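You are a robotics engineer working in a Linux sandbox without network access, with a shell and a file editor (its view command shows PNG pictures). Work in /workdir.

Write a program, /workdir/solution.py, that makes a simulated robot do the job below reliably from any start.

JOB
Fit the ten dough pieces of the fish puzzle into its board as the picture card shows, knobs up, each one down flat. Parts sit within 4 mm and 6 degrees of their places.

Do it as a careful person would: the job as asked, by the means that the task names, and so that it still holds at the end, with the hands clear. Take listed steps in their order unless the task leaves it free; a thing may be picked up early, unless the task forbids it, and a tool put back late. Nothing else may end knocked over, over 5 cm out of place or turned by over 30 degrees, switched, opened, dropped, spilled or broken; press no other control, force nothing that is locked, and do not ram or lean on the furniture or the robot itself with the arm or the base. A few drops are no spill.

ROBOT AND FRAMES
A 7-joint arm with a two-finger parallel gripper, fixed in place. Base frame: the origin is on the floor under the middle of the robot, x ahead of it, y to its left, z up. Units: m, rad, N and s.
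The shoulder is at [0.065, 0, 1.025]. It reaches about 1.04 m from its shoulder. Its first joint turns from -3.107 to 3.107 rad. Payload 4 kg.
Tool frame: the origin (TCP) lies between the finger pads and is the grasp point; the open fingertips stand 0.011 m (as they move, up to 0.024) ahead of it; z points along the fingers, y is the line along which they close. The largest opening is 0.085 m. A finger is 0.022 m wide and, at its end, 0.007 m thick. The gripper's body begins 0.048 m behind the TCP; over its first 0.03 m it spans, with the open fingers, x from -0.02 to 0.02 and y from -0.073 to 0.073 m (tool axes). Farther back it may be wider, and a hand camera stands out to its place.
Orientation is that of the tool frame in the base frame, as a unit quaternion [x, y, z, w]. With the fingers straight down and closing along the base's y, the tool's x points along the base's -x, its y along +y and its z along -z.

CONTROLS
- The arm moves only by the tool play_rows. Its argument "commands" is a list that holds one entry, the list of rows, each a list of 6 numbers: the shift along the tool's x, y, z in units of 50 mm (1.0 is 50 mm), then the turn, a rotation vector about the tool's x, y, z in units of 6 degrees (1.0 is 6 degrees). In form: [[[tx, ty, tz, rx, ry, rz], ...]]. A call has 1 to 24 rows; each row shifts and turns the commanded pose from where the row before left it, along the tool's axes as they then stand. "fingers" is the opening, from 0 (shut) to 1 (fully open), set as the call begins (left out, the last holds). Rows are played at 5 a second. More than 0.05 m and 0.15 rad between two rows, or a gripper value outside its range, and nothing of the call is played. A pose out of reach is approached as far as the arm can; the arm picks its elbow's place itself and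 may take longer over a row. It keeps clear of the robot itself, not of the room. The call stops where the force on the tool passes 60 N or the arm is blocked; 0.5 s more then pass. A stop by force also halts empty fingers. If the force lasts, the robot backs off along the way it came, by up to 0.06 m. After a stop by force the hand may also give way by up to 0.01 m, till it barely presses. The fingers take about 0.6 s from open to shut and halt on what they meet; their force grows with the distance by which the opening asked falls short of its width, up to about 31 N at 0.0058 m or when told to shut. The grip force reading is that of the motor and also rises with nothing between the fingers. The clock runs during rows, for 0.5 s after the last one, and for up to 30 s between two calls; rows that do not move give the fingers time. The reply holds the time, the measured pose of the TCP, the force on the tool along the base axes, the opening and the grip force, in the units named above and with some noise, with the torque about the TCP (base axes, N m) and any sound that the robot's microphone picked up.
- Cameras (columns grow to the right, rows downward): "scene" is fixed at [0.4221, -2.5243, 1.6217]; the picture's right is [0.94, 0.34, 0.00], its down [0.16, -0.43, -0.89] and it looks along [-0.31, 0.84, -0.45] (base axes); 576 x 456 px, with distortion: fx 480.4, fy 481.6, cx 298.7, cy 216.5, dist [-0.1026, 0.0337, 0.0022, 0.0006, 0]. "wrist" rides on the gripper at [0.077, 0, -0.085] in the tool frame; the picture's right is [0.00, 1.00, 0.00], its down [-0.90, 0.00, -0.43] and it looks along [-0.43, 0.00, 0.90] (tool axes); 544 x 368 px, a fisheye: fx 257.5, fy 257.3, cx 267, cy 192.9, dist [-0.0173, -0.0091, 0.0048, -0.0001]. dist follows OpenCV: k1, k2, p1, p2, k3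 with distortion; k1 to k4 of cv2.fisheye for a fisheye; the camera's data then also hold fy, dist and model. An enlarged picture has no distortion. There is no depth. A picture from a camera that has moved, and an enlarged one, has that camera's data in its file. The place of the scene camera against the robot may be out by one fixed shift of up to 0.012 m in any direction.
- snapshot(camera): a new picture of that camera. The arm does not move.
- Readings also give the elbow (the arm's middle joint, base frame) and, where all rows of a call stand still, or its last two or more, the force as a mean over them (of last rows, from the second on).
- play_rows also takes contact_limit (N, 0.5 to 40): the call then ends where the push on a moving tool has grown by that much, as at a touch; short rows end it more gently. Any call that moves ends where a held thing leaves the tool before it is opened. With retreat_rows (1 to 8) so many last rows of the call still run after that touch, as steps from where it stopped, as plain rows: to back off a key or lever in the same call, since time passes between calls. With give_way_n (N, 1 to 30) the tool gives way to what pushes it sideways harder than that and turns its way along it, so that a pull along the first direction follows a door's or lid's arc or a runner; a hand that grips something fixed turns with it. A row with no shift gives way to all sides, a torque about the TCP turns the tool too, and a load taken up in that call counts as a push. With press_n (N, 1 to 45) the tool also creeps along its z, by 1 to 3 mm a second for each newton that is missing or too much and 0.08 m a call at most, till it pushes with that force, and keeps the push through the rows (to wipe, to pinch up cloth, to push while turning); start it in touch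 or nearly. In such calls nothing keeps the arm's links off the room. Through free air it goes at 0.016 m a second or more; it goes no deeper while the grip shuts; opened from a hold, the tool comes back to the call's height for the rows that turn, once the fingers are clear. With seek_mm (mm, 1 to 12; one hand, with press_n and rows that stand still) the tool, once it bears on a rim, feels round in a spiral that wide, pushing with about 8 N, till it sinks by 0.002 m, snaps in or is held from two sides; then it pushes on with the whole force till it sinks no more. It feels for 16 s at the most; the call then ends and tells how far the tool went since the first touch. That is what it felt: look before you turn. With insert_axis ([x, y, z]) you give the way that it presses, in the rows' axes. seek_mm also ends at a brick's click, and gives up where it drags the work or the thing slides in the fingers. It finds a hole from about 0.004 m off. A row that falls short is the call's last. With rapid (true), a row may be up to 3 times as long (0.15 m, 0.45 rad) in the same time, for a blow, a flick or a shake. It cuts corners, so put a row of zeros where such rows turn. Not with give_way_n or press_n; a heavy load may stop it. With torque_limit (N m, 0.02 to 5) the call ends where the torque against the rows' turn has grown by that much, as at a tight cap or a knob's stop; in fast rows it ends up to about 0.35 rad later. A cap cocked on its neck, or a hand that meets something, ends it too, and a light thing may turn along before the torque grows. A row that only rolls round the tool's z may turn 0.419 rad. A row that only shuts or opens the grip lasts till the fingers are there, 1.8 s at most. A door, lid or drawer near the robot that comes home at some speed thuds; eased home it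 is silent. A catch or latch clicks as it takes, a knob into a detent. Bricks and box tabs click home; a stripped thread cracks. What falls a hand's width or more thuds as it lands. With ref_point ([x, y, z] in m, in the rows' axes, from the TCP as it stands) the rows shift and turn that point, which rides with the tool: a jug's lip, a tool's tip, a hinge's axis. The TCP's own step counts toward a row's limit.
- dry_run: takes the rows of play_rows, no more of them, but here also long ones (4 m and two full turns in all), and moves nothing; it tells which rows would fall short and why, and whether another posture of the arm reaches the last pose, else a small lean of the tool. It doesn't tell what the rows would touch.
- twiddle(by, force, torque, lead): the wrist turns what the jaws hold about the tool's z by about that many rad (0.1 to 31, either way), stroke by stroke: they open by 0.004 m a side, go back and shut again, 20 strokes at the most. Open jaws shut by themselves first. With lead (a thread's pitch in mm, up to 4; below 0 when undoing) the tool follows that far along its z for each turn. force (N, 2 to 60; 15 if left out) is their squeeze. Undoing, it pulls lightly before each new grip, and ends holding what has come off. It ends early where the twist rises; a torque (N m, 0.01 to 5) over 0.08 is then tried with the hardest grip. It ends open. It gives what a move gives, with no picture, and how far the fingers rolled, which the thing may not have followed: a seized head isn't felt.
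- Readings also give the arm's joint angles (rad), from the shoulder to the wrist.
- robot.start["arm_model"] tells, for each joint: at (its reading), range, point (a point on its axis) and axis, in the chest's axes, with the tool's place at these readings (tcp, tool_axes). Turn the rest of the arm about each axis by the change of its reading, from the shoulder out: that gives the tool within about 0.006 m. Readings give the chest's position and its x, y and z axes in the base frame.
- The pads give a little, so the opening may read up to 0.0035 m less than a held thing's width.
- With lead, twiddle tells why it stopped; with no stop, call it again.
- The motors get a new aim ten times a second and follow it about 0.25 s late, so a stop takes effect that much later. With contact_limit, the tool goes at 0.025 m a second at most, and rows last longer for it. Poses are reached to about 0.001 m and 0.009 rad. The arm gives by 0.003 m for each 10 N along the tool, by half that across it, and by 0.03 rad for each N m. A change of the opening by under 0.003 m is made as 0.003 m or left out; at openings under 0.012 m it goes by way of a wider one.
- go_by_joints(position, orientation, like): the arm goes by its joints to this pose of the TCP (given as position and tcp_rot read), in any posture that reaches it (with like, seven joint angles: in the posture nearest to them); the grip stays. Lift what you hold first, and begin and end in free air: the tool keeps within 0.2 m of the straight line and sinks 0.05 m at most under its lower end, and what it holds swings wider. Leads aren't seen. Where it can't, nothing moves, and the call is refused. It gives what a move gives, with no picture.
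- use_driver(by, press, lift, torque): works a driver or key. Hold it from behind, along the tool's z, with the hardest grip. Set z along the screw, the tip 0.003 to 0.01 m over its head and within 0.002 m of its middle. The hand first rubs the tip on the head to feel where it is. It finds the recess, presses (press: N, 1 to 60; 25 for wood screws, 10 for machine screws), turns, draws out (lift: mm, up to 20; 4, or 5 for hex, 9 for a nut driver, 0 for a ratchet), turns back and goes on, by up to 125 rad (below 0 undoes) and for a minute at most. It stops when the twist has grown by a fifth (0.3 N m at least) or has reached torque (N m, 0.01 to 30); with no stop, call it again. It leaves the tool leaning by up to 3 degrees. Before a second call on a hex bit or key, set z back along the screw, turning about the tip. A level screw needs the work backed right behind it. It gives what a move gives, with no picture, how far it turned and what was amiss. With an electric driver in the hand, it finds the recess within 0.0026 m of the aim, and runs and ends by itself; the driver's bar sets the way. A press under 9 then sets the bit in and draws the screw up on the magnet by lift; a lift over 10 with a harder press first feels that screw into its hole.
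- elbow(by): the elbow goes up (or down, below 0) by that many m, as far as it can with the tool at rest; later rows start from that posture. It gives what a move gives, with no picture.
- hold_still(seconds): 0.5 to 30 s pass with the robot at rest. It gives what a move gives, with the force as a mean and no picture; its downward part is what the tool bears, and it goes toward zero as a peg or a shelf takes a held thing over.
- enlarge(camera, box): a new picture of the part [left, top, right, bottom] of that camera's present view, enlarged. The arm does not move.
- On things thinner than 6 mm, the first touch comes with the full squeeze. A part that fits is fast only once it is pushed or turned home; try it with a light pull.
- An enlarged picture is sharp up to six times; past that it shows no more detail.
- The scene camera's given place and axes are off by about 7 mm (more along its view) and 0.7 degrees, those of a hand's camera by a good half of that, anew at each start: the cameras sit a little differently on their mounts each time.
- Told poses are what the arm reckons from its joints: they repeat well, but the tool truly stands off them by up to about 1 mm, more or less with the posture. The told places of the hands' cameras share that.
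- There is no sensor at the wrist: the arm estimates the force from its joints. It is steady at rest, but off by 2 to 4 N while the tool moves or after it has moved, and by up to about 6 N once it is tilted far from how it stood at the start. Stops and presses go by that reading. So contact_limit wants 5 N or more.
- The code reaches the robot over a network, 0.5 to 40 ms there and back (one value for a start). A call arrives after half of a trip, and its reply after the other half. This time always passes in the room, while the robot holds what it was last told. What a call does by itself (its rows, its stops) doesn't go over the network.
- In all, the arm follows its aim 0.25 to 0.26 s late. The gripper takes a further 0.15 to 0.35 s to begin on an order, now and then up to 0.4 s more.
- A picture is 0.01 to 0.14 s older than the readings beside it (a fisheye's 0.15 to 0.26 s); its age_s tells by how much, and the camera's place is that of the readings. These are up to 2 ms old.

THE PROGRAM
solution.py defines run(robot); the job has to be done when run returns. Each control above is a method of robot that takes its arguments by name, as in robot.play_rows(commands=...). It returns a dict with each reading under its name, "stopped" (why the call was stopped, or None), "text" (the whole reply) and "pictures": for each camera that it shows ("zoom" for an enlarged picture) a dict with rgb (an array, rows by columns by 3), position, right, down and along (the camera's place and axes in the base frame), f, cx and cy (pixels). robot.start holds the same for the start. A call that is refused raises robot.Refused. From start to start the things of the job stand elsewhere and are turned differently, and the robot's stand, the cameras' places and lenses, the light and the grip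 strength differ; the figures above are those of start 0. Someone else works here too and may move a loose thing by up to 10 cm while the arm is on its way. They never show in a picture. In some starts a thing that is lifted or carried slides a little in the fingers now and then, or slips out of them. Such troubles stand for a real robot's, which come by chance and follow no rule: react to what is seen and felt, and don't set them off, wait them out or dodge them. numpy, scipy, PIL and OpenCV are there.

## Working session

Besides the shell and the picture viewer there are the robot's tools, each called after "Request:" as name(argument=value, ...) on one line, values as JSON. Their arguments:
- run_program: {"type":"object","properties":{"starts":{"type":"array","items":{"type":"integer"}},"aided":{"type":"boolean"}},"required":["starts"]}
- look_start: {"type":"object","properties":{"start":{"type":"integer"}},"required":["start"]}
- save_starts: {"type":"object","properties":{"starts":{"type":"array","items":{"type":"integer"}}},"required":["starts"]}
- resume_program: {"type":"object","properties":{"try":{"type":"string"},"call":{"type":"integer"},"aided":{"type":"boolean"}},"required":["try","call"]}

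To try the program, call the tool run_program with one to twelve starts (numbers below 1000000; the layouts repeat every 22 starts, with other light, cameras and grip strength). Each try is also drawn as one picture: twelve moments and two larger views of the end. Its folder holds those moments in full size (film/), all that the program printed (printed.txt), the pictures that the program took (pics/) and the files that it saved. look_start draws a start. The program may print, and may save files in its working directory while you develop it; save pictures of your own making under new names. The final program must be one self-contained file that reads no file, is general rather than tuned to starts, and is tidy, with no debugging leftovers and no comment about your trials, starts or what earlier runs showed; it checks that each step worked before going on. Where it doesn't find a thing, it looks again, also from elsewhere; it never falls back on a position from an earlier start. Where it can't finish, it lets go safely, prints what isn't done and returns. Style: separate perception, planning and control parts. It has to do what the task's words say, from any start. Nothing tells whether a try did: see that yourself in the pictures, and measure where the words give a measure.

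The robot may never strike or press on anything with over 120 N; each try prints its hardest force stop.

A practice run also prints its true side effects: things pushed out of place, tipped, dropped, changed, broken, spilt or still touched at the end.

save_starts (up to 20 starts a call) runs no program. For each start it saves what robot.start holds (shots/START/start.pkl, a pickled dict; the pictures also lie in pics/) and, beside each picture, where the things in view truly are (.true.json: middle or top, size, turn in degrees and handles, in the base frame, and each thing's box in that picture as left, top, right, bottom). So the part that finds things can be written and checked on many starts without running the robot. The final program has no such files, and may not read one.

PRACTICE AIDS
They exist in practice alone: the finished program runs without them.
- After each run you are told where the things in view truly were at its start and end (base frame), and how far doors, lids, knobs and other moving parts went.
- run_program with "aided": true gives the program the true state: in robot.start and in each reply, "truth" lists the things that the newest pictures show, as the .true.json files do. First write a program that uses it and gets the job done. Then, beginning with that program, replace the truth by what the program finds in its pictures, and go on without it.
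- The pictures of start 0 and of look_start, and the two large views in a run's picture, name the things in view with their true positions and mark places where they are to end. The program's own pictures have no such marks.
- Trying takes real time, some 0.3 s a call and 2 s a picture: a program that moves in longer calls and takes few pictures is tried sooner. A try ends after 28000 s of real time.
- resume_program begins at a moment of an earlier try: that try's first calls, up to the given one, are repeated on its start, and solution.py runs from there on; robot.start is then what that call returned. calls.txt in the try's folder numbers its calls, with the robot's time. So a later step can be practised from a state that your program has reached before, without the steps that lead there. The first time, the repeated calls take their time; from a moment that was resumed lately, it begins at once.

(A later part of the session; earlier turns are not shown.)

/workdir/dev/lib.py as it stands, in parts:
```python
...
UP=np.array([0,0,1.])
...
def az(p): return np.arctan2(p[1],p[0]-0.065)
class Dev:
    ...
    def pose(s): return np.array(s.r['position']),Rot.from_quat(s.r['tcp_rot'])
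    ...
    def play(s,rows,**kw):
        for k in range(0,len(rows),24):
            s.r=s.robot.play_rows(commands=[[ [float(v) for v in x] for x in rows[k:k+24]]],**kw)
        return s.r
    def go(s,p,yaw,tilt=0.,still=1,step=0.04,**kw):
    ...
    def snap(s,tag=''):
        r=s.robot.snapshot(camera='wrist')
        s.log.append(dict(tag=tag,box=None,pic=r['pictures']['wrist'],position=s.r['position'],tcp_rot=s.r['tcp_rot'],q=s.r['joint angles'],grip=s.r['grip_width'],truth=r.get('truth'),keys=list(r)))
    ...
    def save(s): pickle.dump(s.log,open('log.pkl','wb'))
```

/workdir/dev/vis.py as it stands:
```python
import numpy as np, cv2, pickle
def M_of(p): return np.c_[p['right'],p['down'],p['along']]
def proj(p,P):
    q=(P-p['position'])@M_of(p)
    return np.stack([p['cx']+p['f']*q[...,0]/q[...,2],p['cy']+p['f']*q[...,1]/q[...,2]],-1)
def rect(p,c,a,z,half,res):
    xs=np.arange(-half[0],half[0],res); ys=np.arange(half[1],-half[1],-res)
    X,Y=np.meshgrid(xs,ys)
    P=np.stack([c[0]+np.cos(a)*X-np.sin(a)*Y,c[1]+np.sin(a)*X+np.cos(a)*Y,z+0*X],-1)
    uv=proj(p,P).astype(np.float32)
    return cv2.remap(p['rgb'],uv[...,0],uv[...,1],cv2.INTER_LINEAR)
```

Request:
run_program(starts=[0], aided=true)

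```text
start 0: the program ran to its end; ended at 144 s after 69 calls; force stops 0; side effects: fish shoulder is still touched; picture: runs/005_start0/film.png
truly, at the start (base frame, m): puzzle board middle [0.47, 0.436, 0.738], turned -43.0 degrees; puzzle piece middle [0.701, 0.204, 0.747], turned -49.0 degrees; puzzle piece middle [0.408, 0.248, 0.747], turned -160.0 degrees; puzzle piece middle [0.459, 0.137, 0.747], turned 34.0 degrees; puzzle piece middle [0.308, 0.74, 0.747], turned 21.0 degrees; puzzle piece middle [0.532, 0.074, 0.747], turned -75.0 degrees; puzzle piece middle [0.222, 0.676, 0.747], turned 166.0 degrees; puzzle piece middle [0.56, 0.203, 0.747], turned 51.0 degrees; puzzle piece middle [0.212, 0.435, 0.747], turned 80.0 degrees; puzzle piece middle [0.629, 0.29, 0.747], turned -131.0 degrees; puzzle piece middle [0.089, 0.548, 0.747], turned 162.0 degrees
truly, at the end (base frame, m): puzzle board middle [0.47, 0.436, 0.738], turned -43.0 degrees; puzzle piece middle [0.408, 0.248, 0.747], turned -160.0 degrees; puzzle piece middle [0.459, 0.137, 0.747], turned 34.0 degrees; puzzle piece middle [0.308, 0.74, 0.747], turned 21.0 degrees; puzzle piece middle [0.532, 0.074, 0.747], turned -75.0 degrees; puzzle piece middle [0.222, 0.676, 0.747], turned 166.0 degrees; puzzle piece middle [0.56, 0.203, 0.747], turned 51.0 degrees; puzzle piece middle [0.212, 0.435, 0.747], turned 80.0 degrees; puzzle piece middle [0.629, 0.29, 0.747], turned -131.0 degrees; puzzle piece middle [0.089, 0.548, 0.747], turned 162.0 degrees
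truly, parts that move: top drawer slides from 0 (shut) to 475 (open) mm: 0 at the start, 0 to 0 on the way, 0 at the end; mini oven door turns from 0 (shut) to 88 (open) degrees: -0 at the start, -0 to -0 on the way, -0 at the end
1, 0.021, 0.588, -0.023, 1.382, 1.553] None
zoom piece5 [192, 145, 338, 274] 3.48 times; it has an f, cx and cy of its own 897.3
go [0.2287 0.654  0.817 ] -253 err [-0.2 -0.6 -0.5] [ 0.0004 -0.0028  0.0016] q [1.534, 1.141, 0.691, 0.799, -0.637, 1.354, -2.325] None
zoom piece5 [192, 148, 340, 277] 3.43 times; it has an f, cx and cy of its own 882.4
go [0.2375 0.6962 0.857 ] 32 err [-0.1  0.7 -2.3] [-0.0025  0.0014 -0.004 ] q [1.319, 1.309, 0.017, 0.162, -0.019, 1.67, 2.384] None
zoom piece3 [210, 203, 322, 291] 4.52 times; it has an f, cx and cy of its own 1163.5
go [0.3389 0.6629 0.857 ] -248 err [-0.4  0.6  1.9] [-0.0005  0.0028 -0.0006] q [1.183, 1.33, 0.236, 0.096, -0.229, 1.721, -2.349] None
zoom piece3 [211, 201, 322, 289] 4.57 times; it has an f, cx and cy of its own 1177.8
go [0.408 0.248 0.847] -144 err [ 1.  -0.7  0.1] [ 0.002   0.0069 -0.0004] q [0.524, 0.536, -0.124, 1.862, 0.091, 0.742, -0.072] None
go [0.408 0.248 0.787] -144 err [-0.4 -0.5  0. ] [-0.0045 -0.0057 -0.0004] q [0.55, 0.658, -0.099, 1.904, 0.117, 0.592, -0.099] None
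zoom pre [160, 150, 380, 360] 1.91 times; it has an f, cx and cy of its own 492.4
go [0.408 0.248 0.787] -144 err [0.2 0.  0. ] [ 0.0025 -0.0013 -0.0004] q [0.539, 0.658, -0.106, 1.904, 0.112, 0.588, -0.091] None
t: 142.5
position: [0.4082, 0.248, 0.787]
tcp_rot: [0.951, 0.308, -0.001, -0.001]
force: [-0.7, 1.0, 0.1]
mean force: [-0.88, 0.82, -0.1]
torque: [-0.05, -0.05, -0.16]
grip_width: 0.0123
grip_force: 0.1
joint angles: [0.539, 0.658, -0.106, 1.904, 0.112, 0.588, -0.091]
elbow: [0.2828, 0.1271, 1.3581]
joints allow a turn about the tool's z of: [4.014, -4.014]
chest position: [-0.0001, -0.0001, 1.0247]
chest axes: [[1.0, 0.0, 0.0], [0.0, 1.0, 0.0], [0.0, 0.0, 1.0]]
zoom pre [160, 150, 380, 360] 1.91 times; it has an f, cx and cy of its own 492.4
go [0.408 0.248 0.787] -144 err [0.3 0.  0.3] [ 0.0025 -0.0013 -0.0004] q [0.539, 0.658, -0.106, 1.904, 0.112, 0.588, -0.091] None
t: 144.2
position: [0.4083, 0.248, 0.7873]
tcp_rot: [0.951, 0.308, -0.001, -0.001]
force: [-0.4, 1.1, 0.6]
mean force: [-0.46, 1.08, 0.46]
torque: [-0.06, -0.08, -0.12]
grip_width: 0.0
grip_force: 20.4
joint angles: [0.539, 0.658, -0.106, 1.904, 0.112, 0.588, -0.091]
elbow: [0.2828, 0.1271, 1.3581]
joints allow a turn about the tool's z of: [4.014, -4.014]
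chest position: [-0.0001, -0.0001, 1.0247]
chest axes: [[1.0, 0.0, 0.0], [0.0, 1.0, 0.0], [0.0, 0.0, 1.0]]
zoom pre [160, 150, 380, 360] 1.91 times; it has an f, cx and cy of its own 492.4
```

```bash
cd /workdir; python3 -c "
import pickle,cv2,numpy as np
L=pickle.load(open('runs/005_start0/log.pkl','rb'))
g=lambda t:[l['pic']['rgb'] for l in L if l['tag']==t]
P=[g('side')[0],g('piece4')[0],g('piece3')[0]]+g('pre')[1:]
cv2.imwrite('pics/m.png',np.vstack([np.hstack(P[r*3:r*3+3]) for r in range(2)])[...,::-1])
"
```

```text
(no output)
```

View /workdir/pics/m.png

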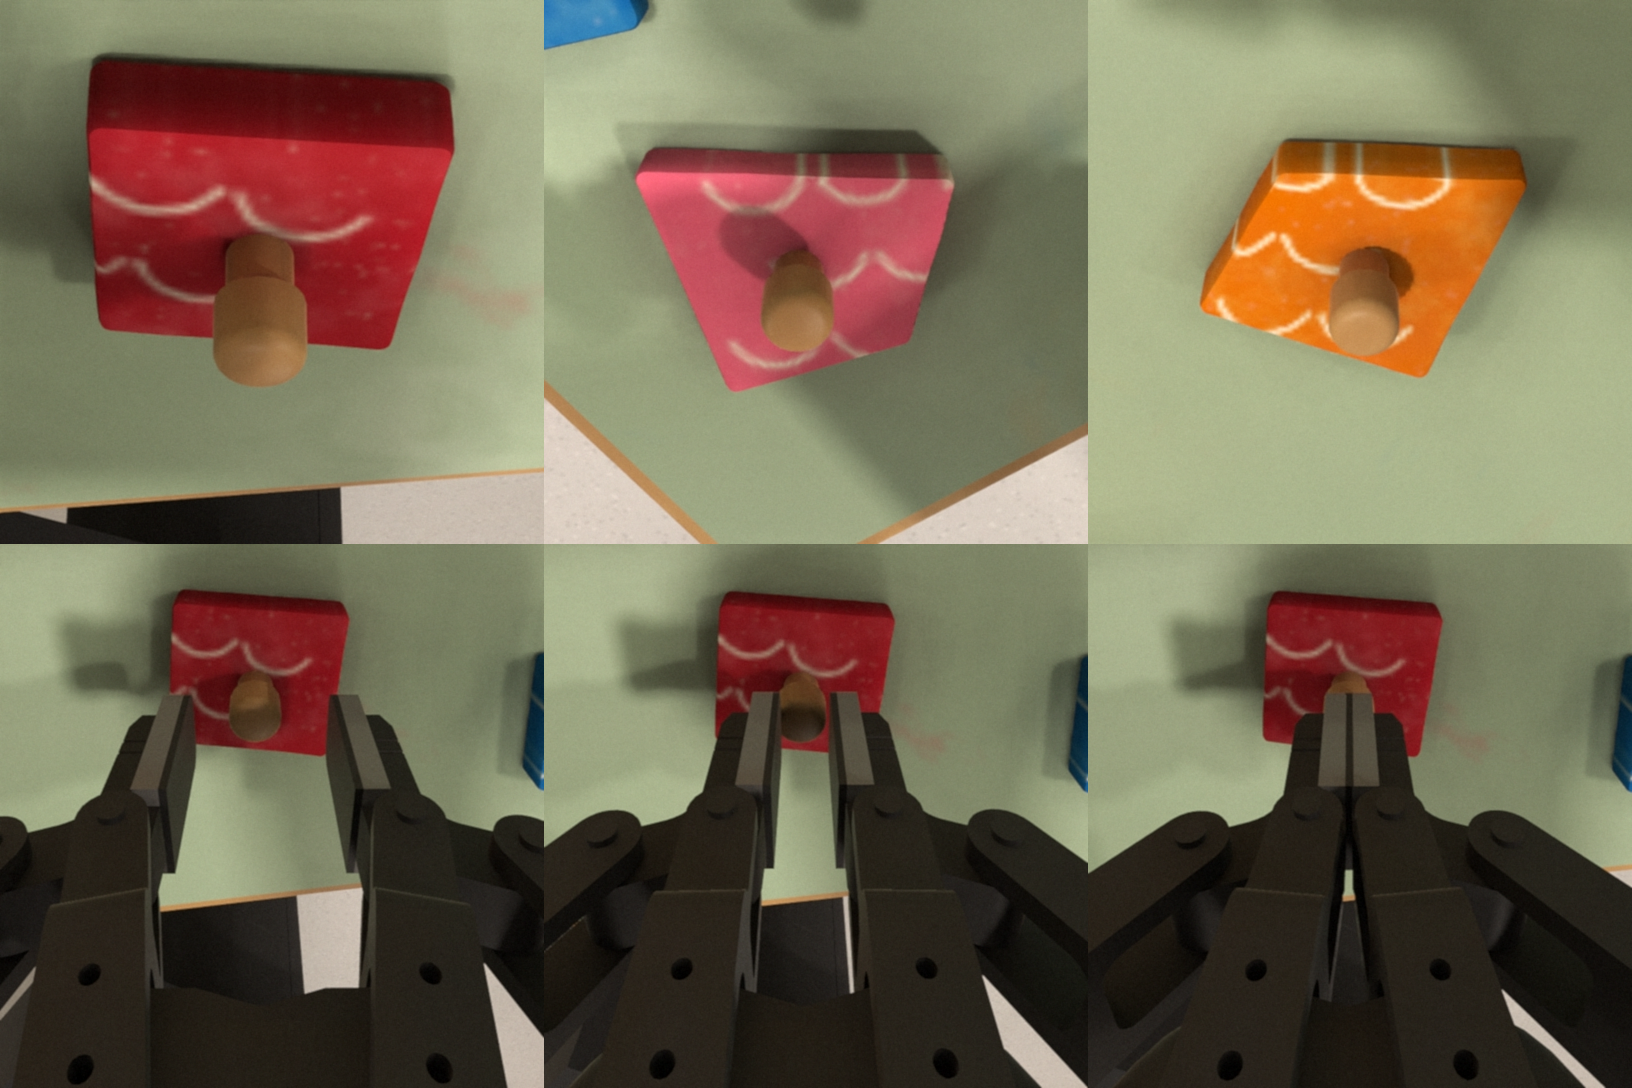

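```bash
cd /workdir; cat > dev/ba_piece.py <<'EOF'
import sys; sys.path.insert(0,'dev')
from vis import *
from scipy.optimize import least_squares
from scipy.spatial.transform import Rotation as Rot
from scipy.ndimage import map_coordinates, gaussian_filter1d
np.set_printoptions(precision=2,suppress=True,linewidth=170)
L=pickle.load(open('runs/004_start0/log.pkl','rb'))+pickle.load(open('runs/005_start0/log.pkl','rb'))
for l in L:
    if l['tag']=='side': l['tag']='piece1'
U=pickle.load(open('dev/board.pkl','rb'))
nd=dict(N=(-125,-2),h1=(-107.5,27.5),h2=(-71,49.5),m1=(-61,0),h3=(-71,-47.5),h4=(-107.5,-26.5),t1=(-20.5,59.5),c1=(-12.5,7.5),b1=(-21,-57),t2=(36,49.5),c2=(27,-4),b2=(36.5,-45),t3=(74,22),b3=(74,-20),c3=(74,1),tm=(112,-2),tt=(125,57),tb=(119,-62),f1=(3,93),f2=(47.5,79.5),g1=(3,-89),g2=(26,-87))
PC=['N h4 h3 m1 h2 h1','m1 c1 t1 h2','h3 b1 c1 m1','c1 c2 t2 t1','b1 b2 c2 c1','b2 b3 t3 t2 c2','c3 tm tt t3','b3 tb tm c3','t1 t2 f2 f1','b1 g1 g2 b2']
import json
TR=[t for t in json.load(open('shots/0/pics/000_scene.true.json'))['things'] if t['name']=='puzzle piece']
def cam(l,d):
    p=dict(l['pic']); M=M_of(p)
    C=p['position']+M@U['t']+d[:3]; M=M@Rot.from_rotvec(U['r']).as_matrix()
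    p.update(position=C,right=M[:,0],down=M[:,1],along=M[:,2]); return p
def centroid(V):
    W=np.roll(V,-1,0); c=V[:,0]*W[:,1]-V[:,1]*W[:,0]; return ((V+W)*c[:,None]).sum(0)/3/c.sum()
out={}; ims=[]
for i in range(10):
    B=[l for l in L if l['tag']==f'piece{i}']; K=len(B)
    V0=np.array([nd[k] for k in PC[i].split()])/1000; N=len(V0); c0=(V0.min(0)+V0.max(0))/2; V0=V0-c0
    def unpack(x): return dict(b=x[:3],h=x[3],ins=x[4],V=x[5:5+2*N].reshape(-1,2),dv=x[5+2*N:].reshape(K,3))
    def segs(u):
        V=u['V']; W=np.roll(V,-1,0); d=W-V; n=np.c_[d[:,1],-d[:,0]]/np.linalg.norm(d,axis=1)[:,None]
        A=np.r_[np.c_[V,np.full(N,.73+u['h'])],np.c_[V,np.full(N,.73+u['ins'])]]; Bb=np.r_[np.roll(A[:N],-1,0),np.roll(A[N:],-1,0)]
        R=Rot.from_euler('z',u['b'][2]).as_matrix(); t=np.r_[u['b'][:2],0]
        return A@R.T+t,Bb@R.T+t
    def measure(u,w):
        o_=[];A,Bb=segs(u)
        for k,l in enumerate(B):
            p=cam(l,u['dv'][k]); im=l['pic']['rgb'].astype(float); obs=[]
            bg=np.median(im[::8,::8].reshape(-1,3),0); bg/=np.linalg.norm(bg)
            m=np.zeros((544,544),np.uint8); cv2.fillPoly(m,[np.int32(proj(p,A[:N]))],1); fg=np.median(im[m>0],0)
            wv=fg-(fg@bg)*bg; wv/=np.linalg.norm(wv); S=im@wv
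            for j in range(2*N):
                d=Bb[j]-A[j]; ln=np.linalg.norm(d); n=np.array([d[1],-d[0],0])/ln
                s=np.arange(0.005,ln-0.005,0.002)/ln; P=A[j]+s[:,None]*d
                v=(p['position']-P)@n/(p['position'][2]-.74)
                ok=(v<-0.02) if j<N else (v>0.02)
                uv=proj(p,P); t=proj(p,P+d*1e-3)-uv; t/=np.linalg.norm(t,axis=1)[:,None]; nn=np.c_[-t[:,1],t[:,0]]
                ok&=(uv.min(1)>w+3)&(uv.max(1)<541-w)
                for q in np.where(ok)[0]:
                    o=np.arange(-w,w+.01,.25); g=uv[q]+o[:,None,None]*nn[q]+np.arange(-3,4)[None,:,None]*t[q]
                    pr=map_coordinates(S,[g[...,1],g[...,0]],order=1).mean(1)
                    gr=-gaussian_filter1d(pr,3,order=1,mode='nearest')*4
                    kk=gr.argmax()
                    if 2<kk<len(o)-3 and gr[kk]>2:
                        dk=0.5*(gr[kk-1]-gr[kk+1])/(gr[kk-1]-2*gr[kk]+gr[kk+1])
                        obs.append((j,*(uv[q]+(o[kk]+dk*.25)*nn[q])))
            o_.append(np.array(obs).reshape(-1,3))
        return o_
    def res(x,obs,sv,prior=True):
        u=unpack(x); A,Bb=segs(u); r=[]
        for k,(l,o) in enumerate(zip(B,obs)):
            p=cam(l,u['dv'][k]); a=proj(p,A); b=proj(p,Bb); t=b-a; t/=np.linalg.norm(t,axis=1)[:,None]; j=o[:,0].astype(int)
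            r.append((o[:,1]-a[j,0])*-t[j,1]+(o[:,2]-a[j,1])*t[j,0])
        r=np.concatenate(r)
        if not prior: return r
        return np.concatenate([np.sign(r)*np.sqrt(0.5*np.log1p(r**2/0.25)) if sv>1e-4 else np.sign(r)*np.sqrt(np.sqrt(1+r**2)-1),u['dv'].ravel()/0.0002,(u['V']-V0).ravel()/sv,[(u['h']-0.014)/min(sv,.002),u['ins']/min(sv,.002)]])
    x=np.r_[TR[i]['centre'][:2],np.radians(TR[i]['yaw']),0.014,0,V0.ravel(),np.zeros(3*K)]
    for w,sv in ((30,1e-5),(20,1e-5),(12,3e-3),(7,3e-3),(4,3e-3)):
        obs=measure(unpack(x),w); x=least_squares(res,x,args=(obs,sv),x_scale=1e-3,max_nfev=30).x
    u=unpack(x); r=res(x,obs,sv,False)
    print(i,K,len(r),'med',np.median(abs(r)).round(2),'h',u['h']*1e3,'bot',u['ins']*1e3,'dyaw',np.degrees(u['b'][2])-TR[i]['yaw'],'size',np.ptp(u['V'],axis=0)*1e3,TR[i]['size'],'dv',abs(u['dv']).max(0)*1e3)
    print(((u['V']+c0)*1e3).tolist().__repr__()[:0],np.round((u['V']+c0)*1e3,2).tolist())
    u['Vb']=u['V']+c0; u['c0']=c0; u['cams']=[cam(l,u['dv'][k]) for k,l in enumerate(B)]; out[i]=u
    k=K-1; p=u['cams'][k]; A,Bb=segs(u); im=B[k]['pic']['rgb'].copy()
    for a,b in zip(proj(p,A),proj(p,Bb)): cv2.line(im,tuple(np.int32(a*16)),tuple(np.int32(b*16)),(255,255,255),1,cv2.LINE_AA,4)
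    cc=centroid(u['V']); R=Rot.from_euler('z',u['b'][2]).as_matrix(); a=np.linspace(0,2*np.pi,40)
    for z in (0.7535,0.7625):
        cv2.polylines(im,[np.int32(16*proj(p,np.c_[cc[0]+.0065*np.cos(a),cc[1]+.0065*np.sin(a),z+0*a]@R.T+np.r_[u['b'][:2],0]))],True,(0,255,255),1,cv2.LINE_AA,4)
    ims.append(im[72:472,72:472])
pickle.dump(out,open('dev/pieces.pkl','wb'))
cv2.imwrite('pics/m.png',np.vstack([np.hstack((ims+ims)[r*4:r*4+4]) for r in range(3)])[...,::-1])
EOF
time python3 dev/ba_piece.py
```

```text
0 5 440 med 0.14 h 12.272811357950964 bot 1.8445876874473766 dyaw -0.5275657266546361 size [62.5  95.88] [0.062, 0.093, 0.034] dv [0.27 0.4  0.19]
 [[-124.29, -2.28], [-106.57, -26.68], [-71.91, -46.7], [-61.79, -0.45], [-71.8, 49.18], [-106.6, 27.83]]
1 7 531 med 0.2 h 12.676384813062603 bot 1.2660141542430663 dyaw -0.11085334654461576 size [56.25 58.13] [0.056, 0.058, 0.034] dv [0.42 0.27 0.25]
 [[-60.26, 0.54], [-13.45, 8.12], [-21.42, 58.67], [-69.7, 49.26]]
2 6 497 med 0.23 h 12.553616976762946 bot 1.3194077616819235 dyaw 0.46109174318541335 size [55.75 64.12] [0.056, 0.064, 0.034] dv [0.22 0.42 0.18]
 [[-69.74, -46.65], [-21.59, -57.15], [-13.99, 6.97], [-60.3, -0.19]]
3 5 372 med 0.3 h 12.125569245214104 bot 1.5074378573675713 dyaw -0.9158337047638518 size [56.49 61.86] [0.056, 0.062, 0.034] dv [0.3  0.57 0.28]
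 [[-12.53, 7.81], [26.69, -3.11], [36.11, 48.98], [-20.38, 58.76]]
4 6 510 med 0.27 h 12.292159907865473 bot 1.7312856809240182 dyaw -0.5850592439318518 size [56.95 64.39] [0.056, 0.064, 0.034] dv [0.24 0.42 0.06]
 [[-20.6, -56.88], [36.34, -45.01], [26.49, -4.28], [-12.17, 7.52]]
5 5 450 med 0.23 h 12.402291744258804 bot 1.8266573934120887 dyaw -0.8429843585622336 size [46.68 93.47] [0.047, 0.09, 0.034] dv [0.2  0.36 0.26]
 [[36.76, -44.48], [73.75, -19.5], [73.5, 21.73], [36.54, 48.99], [27.07, -4.12]]
6 6 393 med 0.26 h 12.598779633676632 bot 1.385113488962132 dyaw -0.8699167152374514 size [49.79 57.17] [0.05, 0.055, 0.034] dv [0.43 0.52 0.18]
 [[74.95, 2.5], [111.25, -1.24], [124.25, 55.93], [74.45, 20.88]]
7 6 414 med 0.25 h 12.470629660358558 bot 1.9774106882516138 dyaw -1.3563852959545812 size [44.63 62.32] [0.044, 0.06, 0.034] dv [0.5  0.39 0.2 ]
 [[74.4, -19.43], [118.98, -61.59], [111.16, -2.68], [74.35, 0.73]]
8 5 339 med 0.24 h 12.17081717169144 bot 1.5387896495059652 dyaw 0.014064130300056377 size [66.91 42.31] [0.066, 0.042, 0.034] dv [0.42 0.27 0.11]
 [[-19.98, 59.76], [36.07, 50.29], [46.93, 78.83], [3.08, 92.59]]
9 6 305 med 0.18 h 12.55915133985588 bot 1.780963931488811 dyaw -0.3955581056521851 size [55.91 42.63] [0.054, 0.042, 0.034] dv [0.36 0.52 0.1 ]
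 [[-20.02, -57.48], [2.92, -88.46], [25.71, -86.1], [35.9, -45.83]]
real	0m14.316s
user	0m27.642s
sys	0m0.343s
```

View /workdir/pics/m.png

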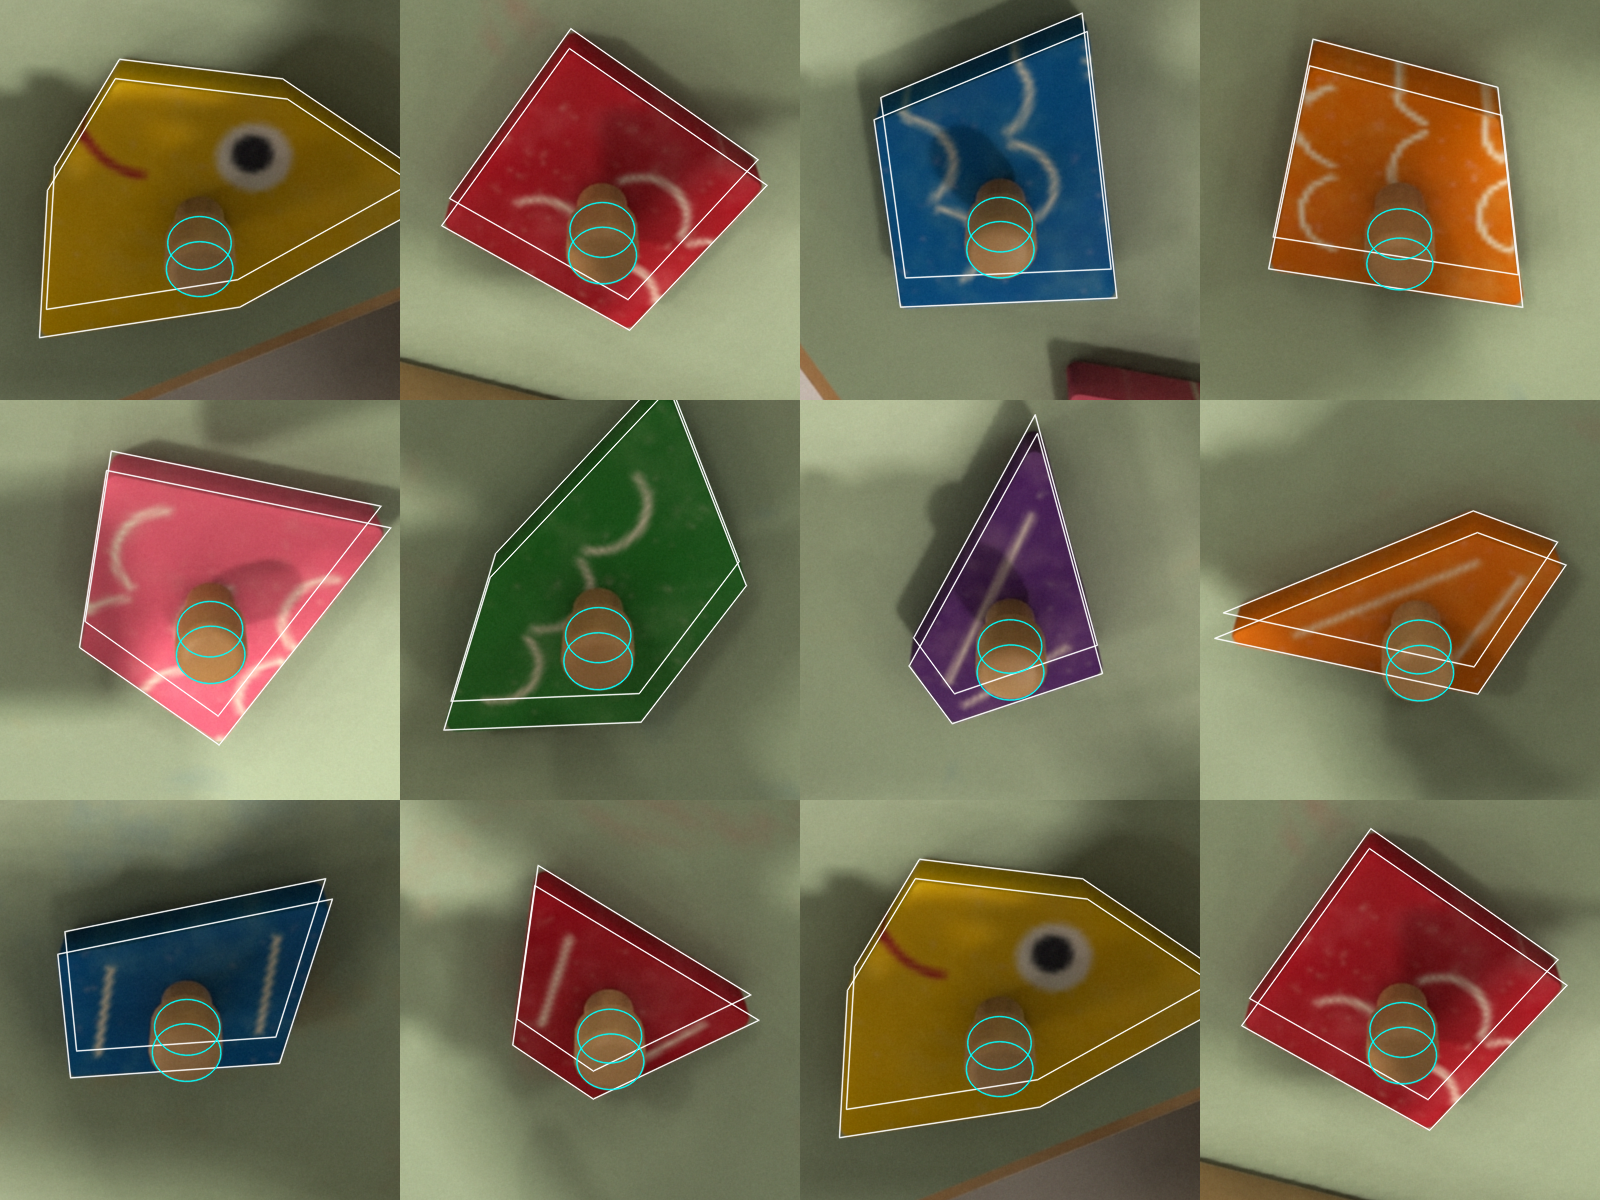

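```bash
cd /workdir; cat > dev/layout.py <<'EOF'
import numpy as np,pickle
from scipy.optimize import least_squares
np.set_printoptions(precision=2,suppress=True,linewidth=170)
nd=dict(N=(-125,-2),h1=(-107.5,27.5),h2=(-71,49.5),m1=(-61,0),h3=(-71,-47.5),h4=(-107.5,-26.5),t1=(-20.5,59.5),c1=(-12.5,7.5),b1=(-21,-57),t2=(36,49.5),c2=(27,-4),b2=(36.5,-45),t3=(74,22),b3=(74,-20),c3=(74,1),tm=(112,-2),tt=(125,57),tb=(119,-62),f1=(3,93),f2=(47.5,79.5),g1=(3,-89),g2=(26,-87))
PC=['N h4 h3 m1 h2 h1','m1 c1 t1 h2','h3 b1 c1 m1','c1 c2 t2 t1','b1 b2 c2 c1','b2 b3 t3 t2 c2','c3 tm tt t3','b3 tb tm c3','t1 t2 f2 f1','b1 g1 g2 b2']
OUT='h4 h3 b1 g1 g2 b2 b3 tb tm tt t3 t2 f2 f1 t1 h2 h1 N'
keys=list(nd); ix=lambda s:[keys.index(k) for k in s.split()]
P=pickle.load(open('dev/pieces.pkl','rb')); V=pickle.load(open('dev/board.pkl','rb'))['V']*1000
def edge_res(Nn,M,off):
    r=[]
    for j in range(len(Nn)):
        a,b=Nn[j],Nn[(j+1)%len(Nn)]; d=(b-a)/np.linalg.norm(b-a); n=np.array([d[1],-d[0]])
        for s in (.2,.8): r.append((M[j]*(1-s)+s*M[(j+1)%len(M)]-a)@n-off)
    return r
def res(x):
    n=x[:44].reshape(-1,2); r=edge_res(n[ix(OUT)],V,x[44])
    for i in range(10):
        t=x[46+3*i:49+3*i]; c=P[i]['c0']*1e3; R=np.array([[np.cos(t[2]),-np.sin(t[2])],[np.sin(t[2]),np.cos(t[2])]])
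        r+=edge_res(n[ix(PC[i])],P[i]['V']*1e3@R.T+c+t[:2],-x[45])
    return np.r_[r,(n[keys.index('c3')]-(n[keys.index('t3')]+n[keys.index('b3')])/2)[0]*10,(x[:44]-x0[:44])*0.03]
x0=np.r_[np.array(list(nd.values())).ravel(),1,0.5,np.zeros(30)]
s=least_squares(res,x0); x=s.x
print('rms',np.sqrt(np.mean(s.fun**2)),'out',x[44],'in',x[45],'sd',np.sqrt(np.diag(np.linalg.inv(s.jac.T@s.jac)))[44:46]*0.12)
print({k:tuple(np.round(v,2).tolist()) for k,v in zip(keys,x[:44].reshape(-1,2))})
print(np.degrees(x[48::3])); print(s.fun[:36]); print(s.fun[36:-45])
EOF
python3 dev/layout.py
```

```text
rms 0.08624997506041651 out 0.8977605990531238 in 0.6988493249248248 sd [0.07 0.03]
{'N': (-125.9, -2.05), 'h1': (-107.94, 28.2), 'h2': (-71.82, 50.09), 'm1': (-61.85, 0.09), 'h3': (-71.82, -47.72), 'h4': (-107.76, -27.09), 't1': (-21.77, 59.93), 'c1': (-14.15, 7.89), 'b1': (-21.8, -57.89), 't2': (36.09, 49.94), 'c2': (26.12, -3.71), 'b2': (36.27, -45.55), 't3': (74.13, 21.9), 'b3': (74.21, -19.69), 'c3': (74.17, 2.13), 'tm': (112.17, -1.78), 'tt': (125.82, 57.71), 'tb': (120.03, -63.33), 'f1': (2.65, 93.88), 'f2': (47.9, 79.83), 'g1': (2.45, -89.82), 'g2': (26.01, -87.61)}
[-0.06 -0.04  0.25 -0.28  0.54 -0.01 -0.33 -0.47 -0.28  0.32]
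[-0.09  0.07  0.01 -0.16 -0.14 -0.05 -0.06  0.14 -0.   -0.   -0.11 -0.1   0.15  0.02  0.    0.11  0.01  0.09  0.05  0.13 -0.08 -0.16  0.06  0.1   0.15 -0.06  0.05 -0.06
 -0.03 -0.12 -0.11 -0.13  0.12  0.17  0.02  0.02]
[-0.02 -0.02  0.04  0.13 -0.17  0.13  0.02 -0.01  0.21  0.1  -0.11 -0.18 -0.03  0.04  0.18 -0.14 -0.03  0.05 -0.07  0.11 -0.18  0.12 -0.04 -0.12 -0.09  0.04  0.06 -0.21
  0.07 -0.03  0.07  0.07 -0.05  0.14  0.11  0.03  0.18 -0.01  0.12 -0.1   0.01  0.15 -0.05  0.14  0.03  0.15  0.05 -0.06  0.1   0.12  0.15 -0.08  0.04  0.1  -0.11  0.01
 -0.18 -0.05 -0.06 -0.12  0.05 -0.16 -0.18 -0.01 -0.05  0.07 -0.05 -0.09  0.03  0.12 -0.08 -0.04  0.02 -0.12 -0.16  0.06  0.01 -0.14 -0.05  0.1   0.07 -0.14 -0.01  0.06
  0.01 -0.05]
```

```bash
cd /workdir; cat > dev/e4.py <<'EOF'
def run(robot):
    D=Dev(robot)
    things=robot.start['truth']
    b=[t for t in things if t['name']=='puzzle board'][0]
    c=np.array(b['centre']); c[2]=0.747; a=np.radians(b['yaw'])
    p0,_=D.pose()
    A=az(c)
    P=np.array([0.065+0.5*np.cos(A),0.5*np.sin(A),1.12])
    D.go(P,A-np.pi,0.3,still=3); D.snap('ov')
    D.go(P,A-np.pi,0.0,still=3); D.snap('ov')
    P=np.array([0.065+0.4*np.cos(A),0.4*np.sin(A),1.15])
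    D.go(P,A-0.4,0.0,still=3); D.snap('ov')
    D.go(P,A-1.5,0.0,still=3); D.snap('ov')
    D.go(c+0.1*UP,A-np.pi)
    D.go(c+0.07*UP,A-np.pi,still=5)
    rec=[]
    def step(tag,row,n,still=1):
        for i in range(n):
            r=D.play([row]+[[0]*6]*still); rec.append((tag,row,r['position'],r['tcp_rot'],r['joint angles'],r['t']))
    step('z',[0,0,0.006,0,0,0],40)
    step('-z',[0,0,-0.006,0,0,0],20)
    step('x',[0.004,0,0,0,0,0],30)
    step('-x',[-0.004,0,0,0,0,0],20)
    step('y',[0,0.004,0,0,0,0],30)
    step('-y',[0,-0.004,0,0,0,0],20)
    step('r',[0,0,0,0,0,0.01],30)
    step('-r',[0,0,0,0,0,-0.01],20)
    for k in range(8):
        step('big',[0.1*np.cos(k),0.1*np.sin(k),-0.2,0,0,0.3],1); step('back',[-0.1*np.cos(k),-0.1*np.sin(k),0.2,0,0,-0.3],1)
    pickle.dump(rec,open('rec.pkl','wb'))
    D.save()
EOF
cat dev/lib.py dev/e4.py > solution.py
```

```text
(no output)
```

Request:
run_program(starts=[2], aided=true)

```text
start 2: the program ran to its end; ended at 233 s after 237 calls; force stops 0; side effects: none; picture: runs/006_start2/film.png
truly, at the start (base frame, m): puzzle board middle [0.529, 0.396, 0.738], turned -45.0 degrees; puzzle piece middle [0.875, 0.388, 0.747], turned 4.0 degrees; puzzle piece middle [0.35, 0.307, 0.747], turned 23.0 degrees; puzzle piece middle [0.617, 0.046, 0.747], turned 63.0 degrees; puzzle piece middle [0.315, 0.521, 0.747], turned -139.0 degrees; puzzle piece middle [0.654, 0.213, 0.747], turned 73.0 degrees; puzzle piece middle [0.319, 0.658, 0.747], turned -100.0 degrees; puzzle piece middle [0.495, 0.159, 0.747], turned 127.0 degrees; puzzle piece middle [0.258, 0.431, 0.747], turned 109.0 degrees; puzzle piece middle [0.788, 0.274, 0.747], turned -100.0 degrees; puzzle piece middle [0.152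, 0.495, 0.747], turned -107.0 degrees
truly, at the end (base frame, m): puzzle board middle [0.546, 0.458, 0.738], turned -39.0 degrees; puzzle piece middle [0.35, 0.307, 0.747], turned 23.0 degrees; puzzle piece middle [0.617, 0.046, 0.747], turned 63.0 degrees; puzzle piece middle [0.315, 0.521, 0.747], turned -139.0 degrees; puzzle piece middle [0.654, 0.213, 0.747], turned 73.0 degrees; puzzle piece middle [0.319, 0.658, 0.747], turned -100.0 degrees; puzzle piece middle [0.495, 0.159, 0.747], turned 127.0 degrees; puzzle piece middle [0.258, 0.431, 0.747], turned 109.0 degrees; puzzle piece middle [0.788, 0.274, 0.747], turned -100.0 degrees; puzzle piece middle [0.152, 0.495, 0.747], turned -107.0 degrees; picture card middle [0.725, 0.621, 0.858], turned -52.0 degrees
go [0.4453 0.3246 1.12  ] -140 err [-0.  -0.3  0.1] [ 0.0007 -0.0003  0.0004] q [0.972, 0.239, 0.372, 1.4, -0.117, 1.222, 0.106] None
go [0.4453 0.3246 1.12  ] -140 err [-0.4  0.3  0. ] [ 0.0007 -0.0019 -0.0022] q [0.913, 0.48, 0.41, 1.016, -0.187, 1.681, 0.143] None
go [0.3693 0.2597 1.15  ] 18 err [0.1 0.6 0.3] [0.     0.     0.0074] q [0.62, 0.222, -0.103, 1.274, 0.023, 1.648, 2.724] None
go [0.3693 0.2597 1.15  ] -45 err [ 0.  -0.8  0.9] [-0.0063  0.0005 -0.0013] q [0.703, 0.211, 0.014, 1.283, -0.003, 1.644, 1.66] None
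go [0.529 0.396 0.847] -140 err [-1.  -0.8 -2.3] [-0.0047 -0.0103 -0.004 ] q [0.862, 0.913, 0.354, 1.112, -0.298, 1.175, 0.192] None
go [0.529 0.396 0.817] -140 err [ 0.2 -0.3  1. ] [0.0005 0.0044 0.0042] q [0.857, 0.939, 0.342, 1.15, -0.311, 1.098, 0.197] None
```

```bash
cd /workdir; python3 -c "
import pickle,cv2,numpy as np
np.set_printoptions(precision=1,suppress=True,linewidth=170)
R=pickle.load(open('runs/006_start2/rec.pkl','rb'))
p0=np.array(R[0][2]);q0=np.array(R[0][4])
last=None
for i,r in enumerate(R):
    q=np.array(r[4])
    if i<45 or 60<=i<90 or 160<=i<180 or i>=210:
        print(r[0],(np.array(r[2])-p0)*1e3,np.round((q-q0)*1e3).astype(int))
Q=np.array([r[4] for r in R])
for j in range(7): print(j,np.unique(Q[:,j])[:22].tolist())
L=pickle.load(open('runs/006_start2/log.pkl','rb'))
P=[l['pic']['rgb'] for l in L]
cv2.imwrite('pics/m.png',cv2.resize(np.vstack([np.hstack(P[r*2:r*2+2]) for r in range(2)]),None,fx=1.4,fy=1.4)[...,::-1])
"
```

```text
z [0. 0. 0.] [0 0 0 0 0 0 0]
z [-0.2 -0.1 -1.1] [ 0  2  0  2  0 -2  0]
z [-0.2  0.  -0.9] [ 0  2  0  2  0 -2  0]
z [-0.2 -0.1 -1. ] [ 0  2  0  2  0 -2  0]
z [-0.3 -0.1 -2.3] [ 0  3  0  2  0 -4  0]
z [-0.3  0.  -2.1] [ 0  2  0  2  0 -4  0]
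z [-0.3 -0.1 -2.2] [ 0  2  0  2  0 -4  0]
z [-0.3  0.  -2.2] [ 0  2  0  2  0 -4  0]
z [ 0.   0.  -3.3] [ 0  3 -2  4  0 -5  0]
z [ 0.   0.  -3.1] [ 0  3 -2  4  0 -5  0]
z [ 0.   0.1 -3.2] [ 0  3 -2  4  0 -5  0]
z [-0.2  0.1 -4.4] [ 0  5 -2  4  0 -9  0]
z [-0.1  0.1 -4.2] [ 0  5 -2  4  0 -9  0]
z [-0.1  0.1 -4.3] [ 0  5 -2  4  0 -9  0]
z [ 0.   0.  -5.3] [  0   7  -2   5   0 -11   0]
z [ 0.   0.  -5.2] [  0   7  -2   5   0 -11   0]
z [ 0.   0.1 -5.2] [  0   7  -2   5   0 -11   0]
z [ 0.   0.  -5.2] [  0   7  -2   5   0 -11   0]
z [-0.2 -0.1 -6.5] [  0   7  -2   5  -1 -12   0]
z [-0.1  0.  -6.4] [  0   7  -2   5  -1 -12   0]
z [-0.1 -0.1 -6.4] [  0   7  -2   5  -1 -12   0]
z [ 0.7  0.3 -7.2] [ -2  10  -3   2  -1 -12   2]
z [ 0.8  0.3 -7. ] [ -2  10  -3   2  -1 -12   2]
z [ 0.7  0.3 -7.1] [ -2  10  -3   2  -1 -12   2]
z [ 0.5  0.1 -8.4] [ -2  12  -3   2  -1 -14   2]
z [ 0.6  0.1 -8.3] [ -2  12  -3   2  -1 -14   2]
z [ 0.6  0.1 -8.3] [ -2  12  -3   2  -1 -14   2]
z [ 0.6  0.2 -8.3] [ -2  12  -3   2  -1 -14   2]
z [ 0.7  0.3 -9.2] [ -2  14  -3   4  -1 -16   2]
z [ 0.8  0.3 -9.1] [ -2  14  -3   4  -1 -16   2]
z [ 0.8  0.3 -9.1] [ -2  14  -3   4  -1 -16   2]
z [  0.8   0.3 -10.3] [ -2  14  -3   4  -1 -18   2]
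z [  0.9   0.3 -10.2] [ -2  14  -3   4  -1 -18   2]
z [  0.9   0.3 -10.2] [ -2  14  -3   4  -1 -18   2]
z [  0.8   0.2 -11.2] [ -2  16  -5   5  -1 -21   2]
z [  0.8   0.2 -11.1] [ -2  16  -5   5  -1 -21   2]
z [  0.8   0.2 -11.1] [ -2  16  -5   5  -1 -21   2]
z [  0.8   0.2 -11.1] [ -2  16  -5   5  -1 -21   2]
z [  0.8   0.3 -12.2] [ -2  17  -5   5  -1 -23   2]
z [  0.8   0.3 -12. ] [ -2  17  -5   5  -1 -23   2]
-z [  0.8   0.3 -12. ] [ -2  17  -5   5  -1 -23   2]
-z [  0.8   0.3 -12.1] [ -2  17  -5   5  -1 -23   2]
-z [  0.    0.8 -11.6] [  9  17  16   7 -21 -19  12]
-z [  0.    0.8 -11.5] [  9  17  16   7 -21 -19  12]
-z [  0.1   0.7 -10.4] [  9  16  16   7 -21 -16  12]
x [ 0.   0.8 -6.7] [  9  10  18   4 -19  -9  11]
x [ 0.   0.8 -6.7] [  9  10  18   4 -19  -9  11]
x [ 0.8  0.9 -6.7] [  7  14  16  -2 -17  -5  11]
x [ 0.8  0.9 -6.6] [  7  14  16  -2 -17  -5  11]
x [ 0.8  0.9 -6.6] [  7  14  16  -2 -17  -5  11]
x [ 0.8  0.9 -6.6] [  7  14  16  -2 -17  -5  11]
x [ 0.8  0.9 -6.6] [  7  14  16  -2 -17  -5  11]
x [ 1.3  1.3 -6.6] [  7  14  16  -5 -17  -4   9]
x [ 1.5  1.3 -6.1] [  7  14  16  -5 -17  -4  11]
x [ 1.5  1.3 -6.2] [  7  14  16  -5 -17  -4   9]
x [ 1.4  1.3 -6.2] [  7  14  16  -5 -17  -4   9]
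x [ 2.4  1.5 -6.3] [  5  16  16 -10 -17  -2   9]
x [ 2.4  1.5 -6.2] [  5  16  16 -10 -17  -2   9]
x [ 2.4  1.5 -6.2] [  5  16  16 -10 -17  -2   9]
x [ 2.4  1.5 -6.2] [  5  16  16  -9 -17  -2   9]
x [ 2.4  1.5 -6.2] [  5  16  16 -10 -17  -2   9]
x [ 3.2  2.8 -6.6] [  5  19  16 -16 -17   3   7]
x [ 3.3  2.9 -6.5] [  5  19  16 -16 -17   2   7]
x [ 3.3  2.9 -6.5] [  5  19  16 -16 -17   2   7]
x [ 3.3  2.9 -6.5] [  5  19  16 -16 -17   2   7]
x [ 3.3  2.8 -6.5] [  5  19  16 -16 -17   2   7]
x [ 3.3  2.8 -6.5] [  5  19  16 -16 -17   2   7]
x [ 4.2  3.  -6.3] [  3  21  16 -21 -17   5   7]
x [ 4.2  3.1 -6.2] [  3  21  16 -21 -17   5   7]
x [ 4.2  3.1 -6.2] [  3  21  16 -21 -17   5   7]
x [ 4.2  3.1 -6.2] [  3  21  16 -21 -17   5   7]
x [ 4.2  3.  -6.2] [  3  21  16 -21 -17   5   7]
x [ 4.5  4.3 -6.4] [  3  24  16 -28 -17   9   5]
x [ 4.6  4.4 -6.2] [  3  24  16 -28 -17   9   5]
x [ 4.6  4.4 -6.3] [  3  24  16 -28 -17   9   5]
r [ 3.2  0.3 -6.3] [  2  16  14  -9 -15  -2  11]
r [ 3.2  0.3 -6.4] [  2  16  14  -9 -15  -2  11]
r [ 3.2  0.3 -6.3] [  2  16  14  -9 -15  -2  11]
r [ 3.2  0.3 -6.4] [  2  16  14  -9 -15  -2  11]
r [ 3.2  0.3 -6.4] [  2  16  14  -9 -15  -2  11]
r [ 3.2  0.3 -6.3] [  2  16  14  -9 -15  -2  11]
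r [ 3.2  0.3 -6.4] [  2  16  14  -9 -15  -2  11]
r [ 3.2  0.3 -6.4] [  3  16  16  -9 -17  -2   4]
r [ 3.2  0.4 -6.3] [  2  16  16  -9 -17  -2   4]
r [ 3.2  0.3 -6.3] [  2  16  16  -9 -17  -2   4]
r [ 3.2  0.3 -6.3] [  2  16  16  -9 -17  -2   4]
r [ 3.2  0.3 -6.3] [  2  16  16  -9 -17  -2   4]
r [ 3.2  0.3 -6.3] [  2  16  16  -9 -17  -2   4]
r [ 3.2  0.3 -6.3] [  2  16  16  -9 -17  -2   4]
r [ 3.2  0.3 -6.3] [  2  16  16  -9 -17  -2   4]
r [ 3.2  0.4 -6.3] [  3  16  18  -9 -19  -2  -5]
r [ 3.2  0.3 -6.3] [  3  16  18  -9 -19  -2  -5]
r [ 3.2  0.3 -6.3] [  3  16  18  -9 -19  -2  -5]
r [ 3.2  0.4 -6.3] [  3  16  18  -9 -19  -2  -5]
r [ 3.2  0.4 -6.3] [  3  16  18  -9 -19  -2  -5]
big [7.3 2.9 3.8] [  2  14  25 -42 -17  31 -33]
back [ 2.7  0.3 -6.3] [  2  14  12  -5 -14  -4   0]
big [ 7.7 -1.9  4.2] [ -5   7  19 -28 -14  24 -21]
back [ 2.8  0.  -6.2] [  0  12   9  -2 -12  -9  -3]
big [ 4.3 -5.   3.6] [ -4  -4  16  -2 -10   9 -21]
back [ 3.1  0.1 -6.6] [-2 14  4 -5 -8 -9 -2]
big [-0.5 -3.   3.9] [  3 -10  12  12  -8   0 -29]
back [ 3.   0.2 -6.5] [-4 12  2 -5 -5 -7 -5]
big [-1.8  0.4  3.9] [  7  -7  11   5  -7   3 -38]
back [ 3.  -0.4 -6.4] [  7  14  26   2 -29  -9  14]
big [1.5 4.3 3.9] [ 17   5  35 -17 -29  19 -26]
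back [ 2.6 -0.5 -6.6] [  5  12  23   2 -26  -9   7]
big [6.2 4.5 3.9] [  7  14  32 -36 -28  28 -26]
back [ 3.1 -0.3 -6.2] [  3  14  19  -2 -22  -7   9]
big [ 7.9 -0.6  3.7] [  0   9  28 -28 -24  24 -21]
back [ 3.   0.3 -6.1] [  3  14  16  -3 -21  -7   5]
0 [0.852, 0.853, 0.855, 0.857, 0.859, 0.86, 0.862, 0.864, 0.866, 0.874]
1 [0.929, 0.932, 0.935, 0.939, 0.941, 0.942, 0.944, 0.946, 0.948, 0.949, 0.951, 0.953, 0.955, 0.956, 0.958, 0.96, 0.962, 0.963]
2 [0.337, 0.339, 0.34, 0.342, 0.344, 0.346, 0.351, 0.353, 0.354, 0.356, 0.358, 0.36, 0.361, 0.365, 0.367, 0.368, 0.37, 0.374, 0.377]
3 [1.108, 1.114, 1.122, 1.127, 1.129, 1.131, 1.133, 1.134, 1.138, 1.14, 1.141, 1.143, 1.145, 1.147, 1.148, 1.15, 1.152, 1.154, 1.155, 1.157, 1.162]
4 [-0.34, -0.339, -0.337, -0.335, -0.333, -0.332, -0.33, -0.328, -0.326, -0.325, -0.323, -0.321, -0.319, -0.318, -0.316, -0.312, -0.311]
5 [1.075, 1.077, 1.079, 1.08, 1.082, 1.084, 1.086, 1.087, 1.089, 1.091, 1.093, 1.094, 1.096, 1.098, 1.1, 1.101, 1.103, 1.107, 1.117, 1.122, 1.126, 1.129]
6 [0.159, 0.164, 0.168, 0.171, 0.176, 0.185, 0.192, 0.194, 0.195, 0.197, 0.199, 0.201, 0.202, 0.204, 0.206, 0.208, 0.209, 0.211, 0.213, 0.215]
```

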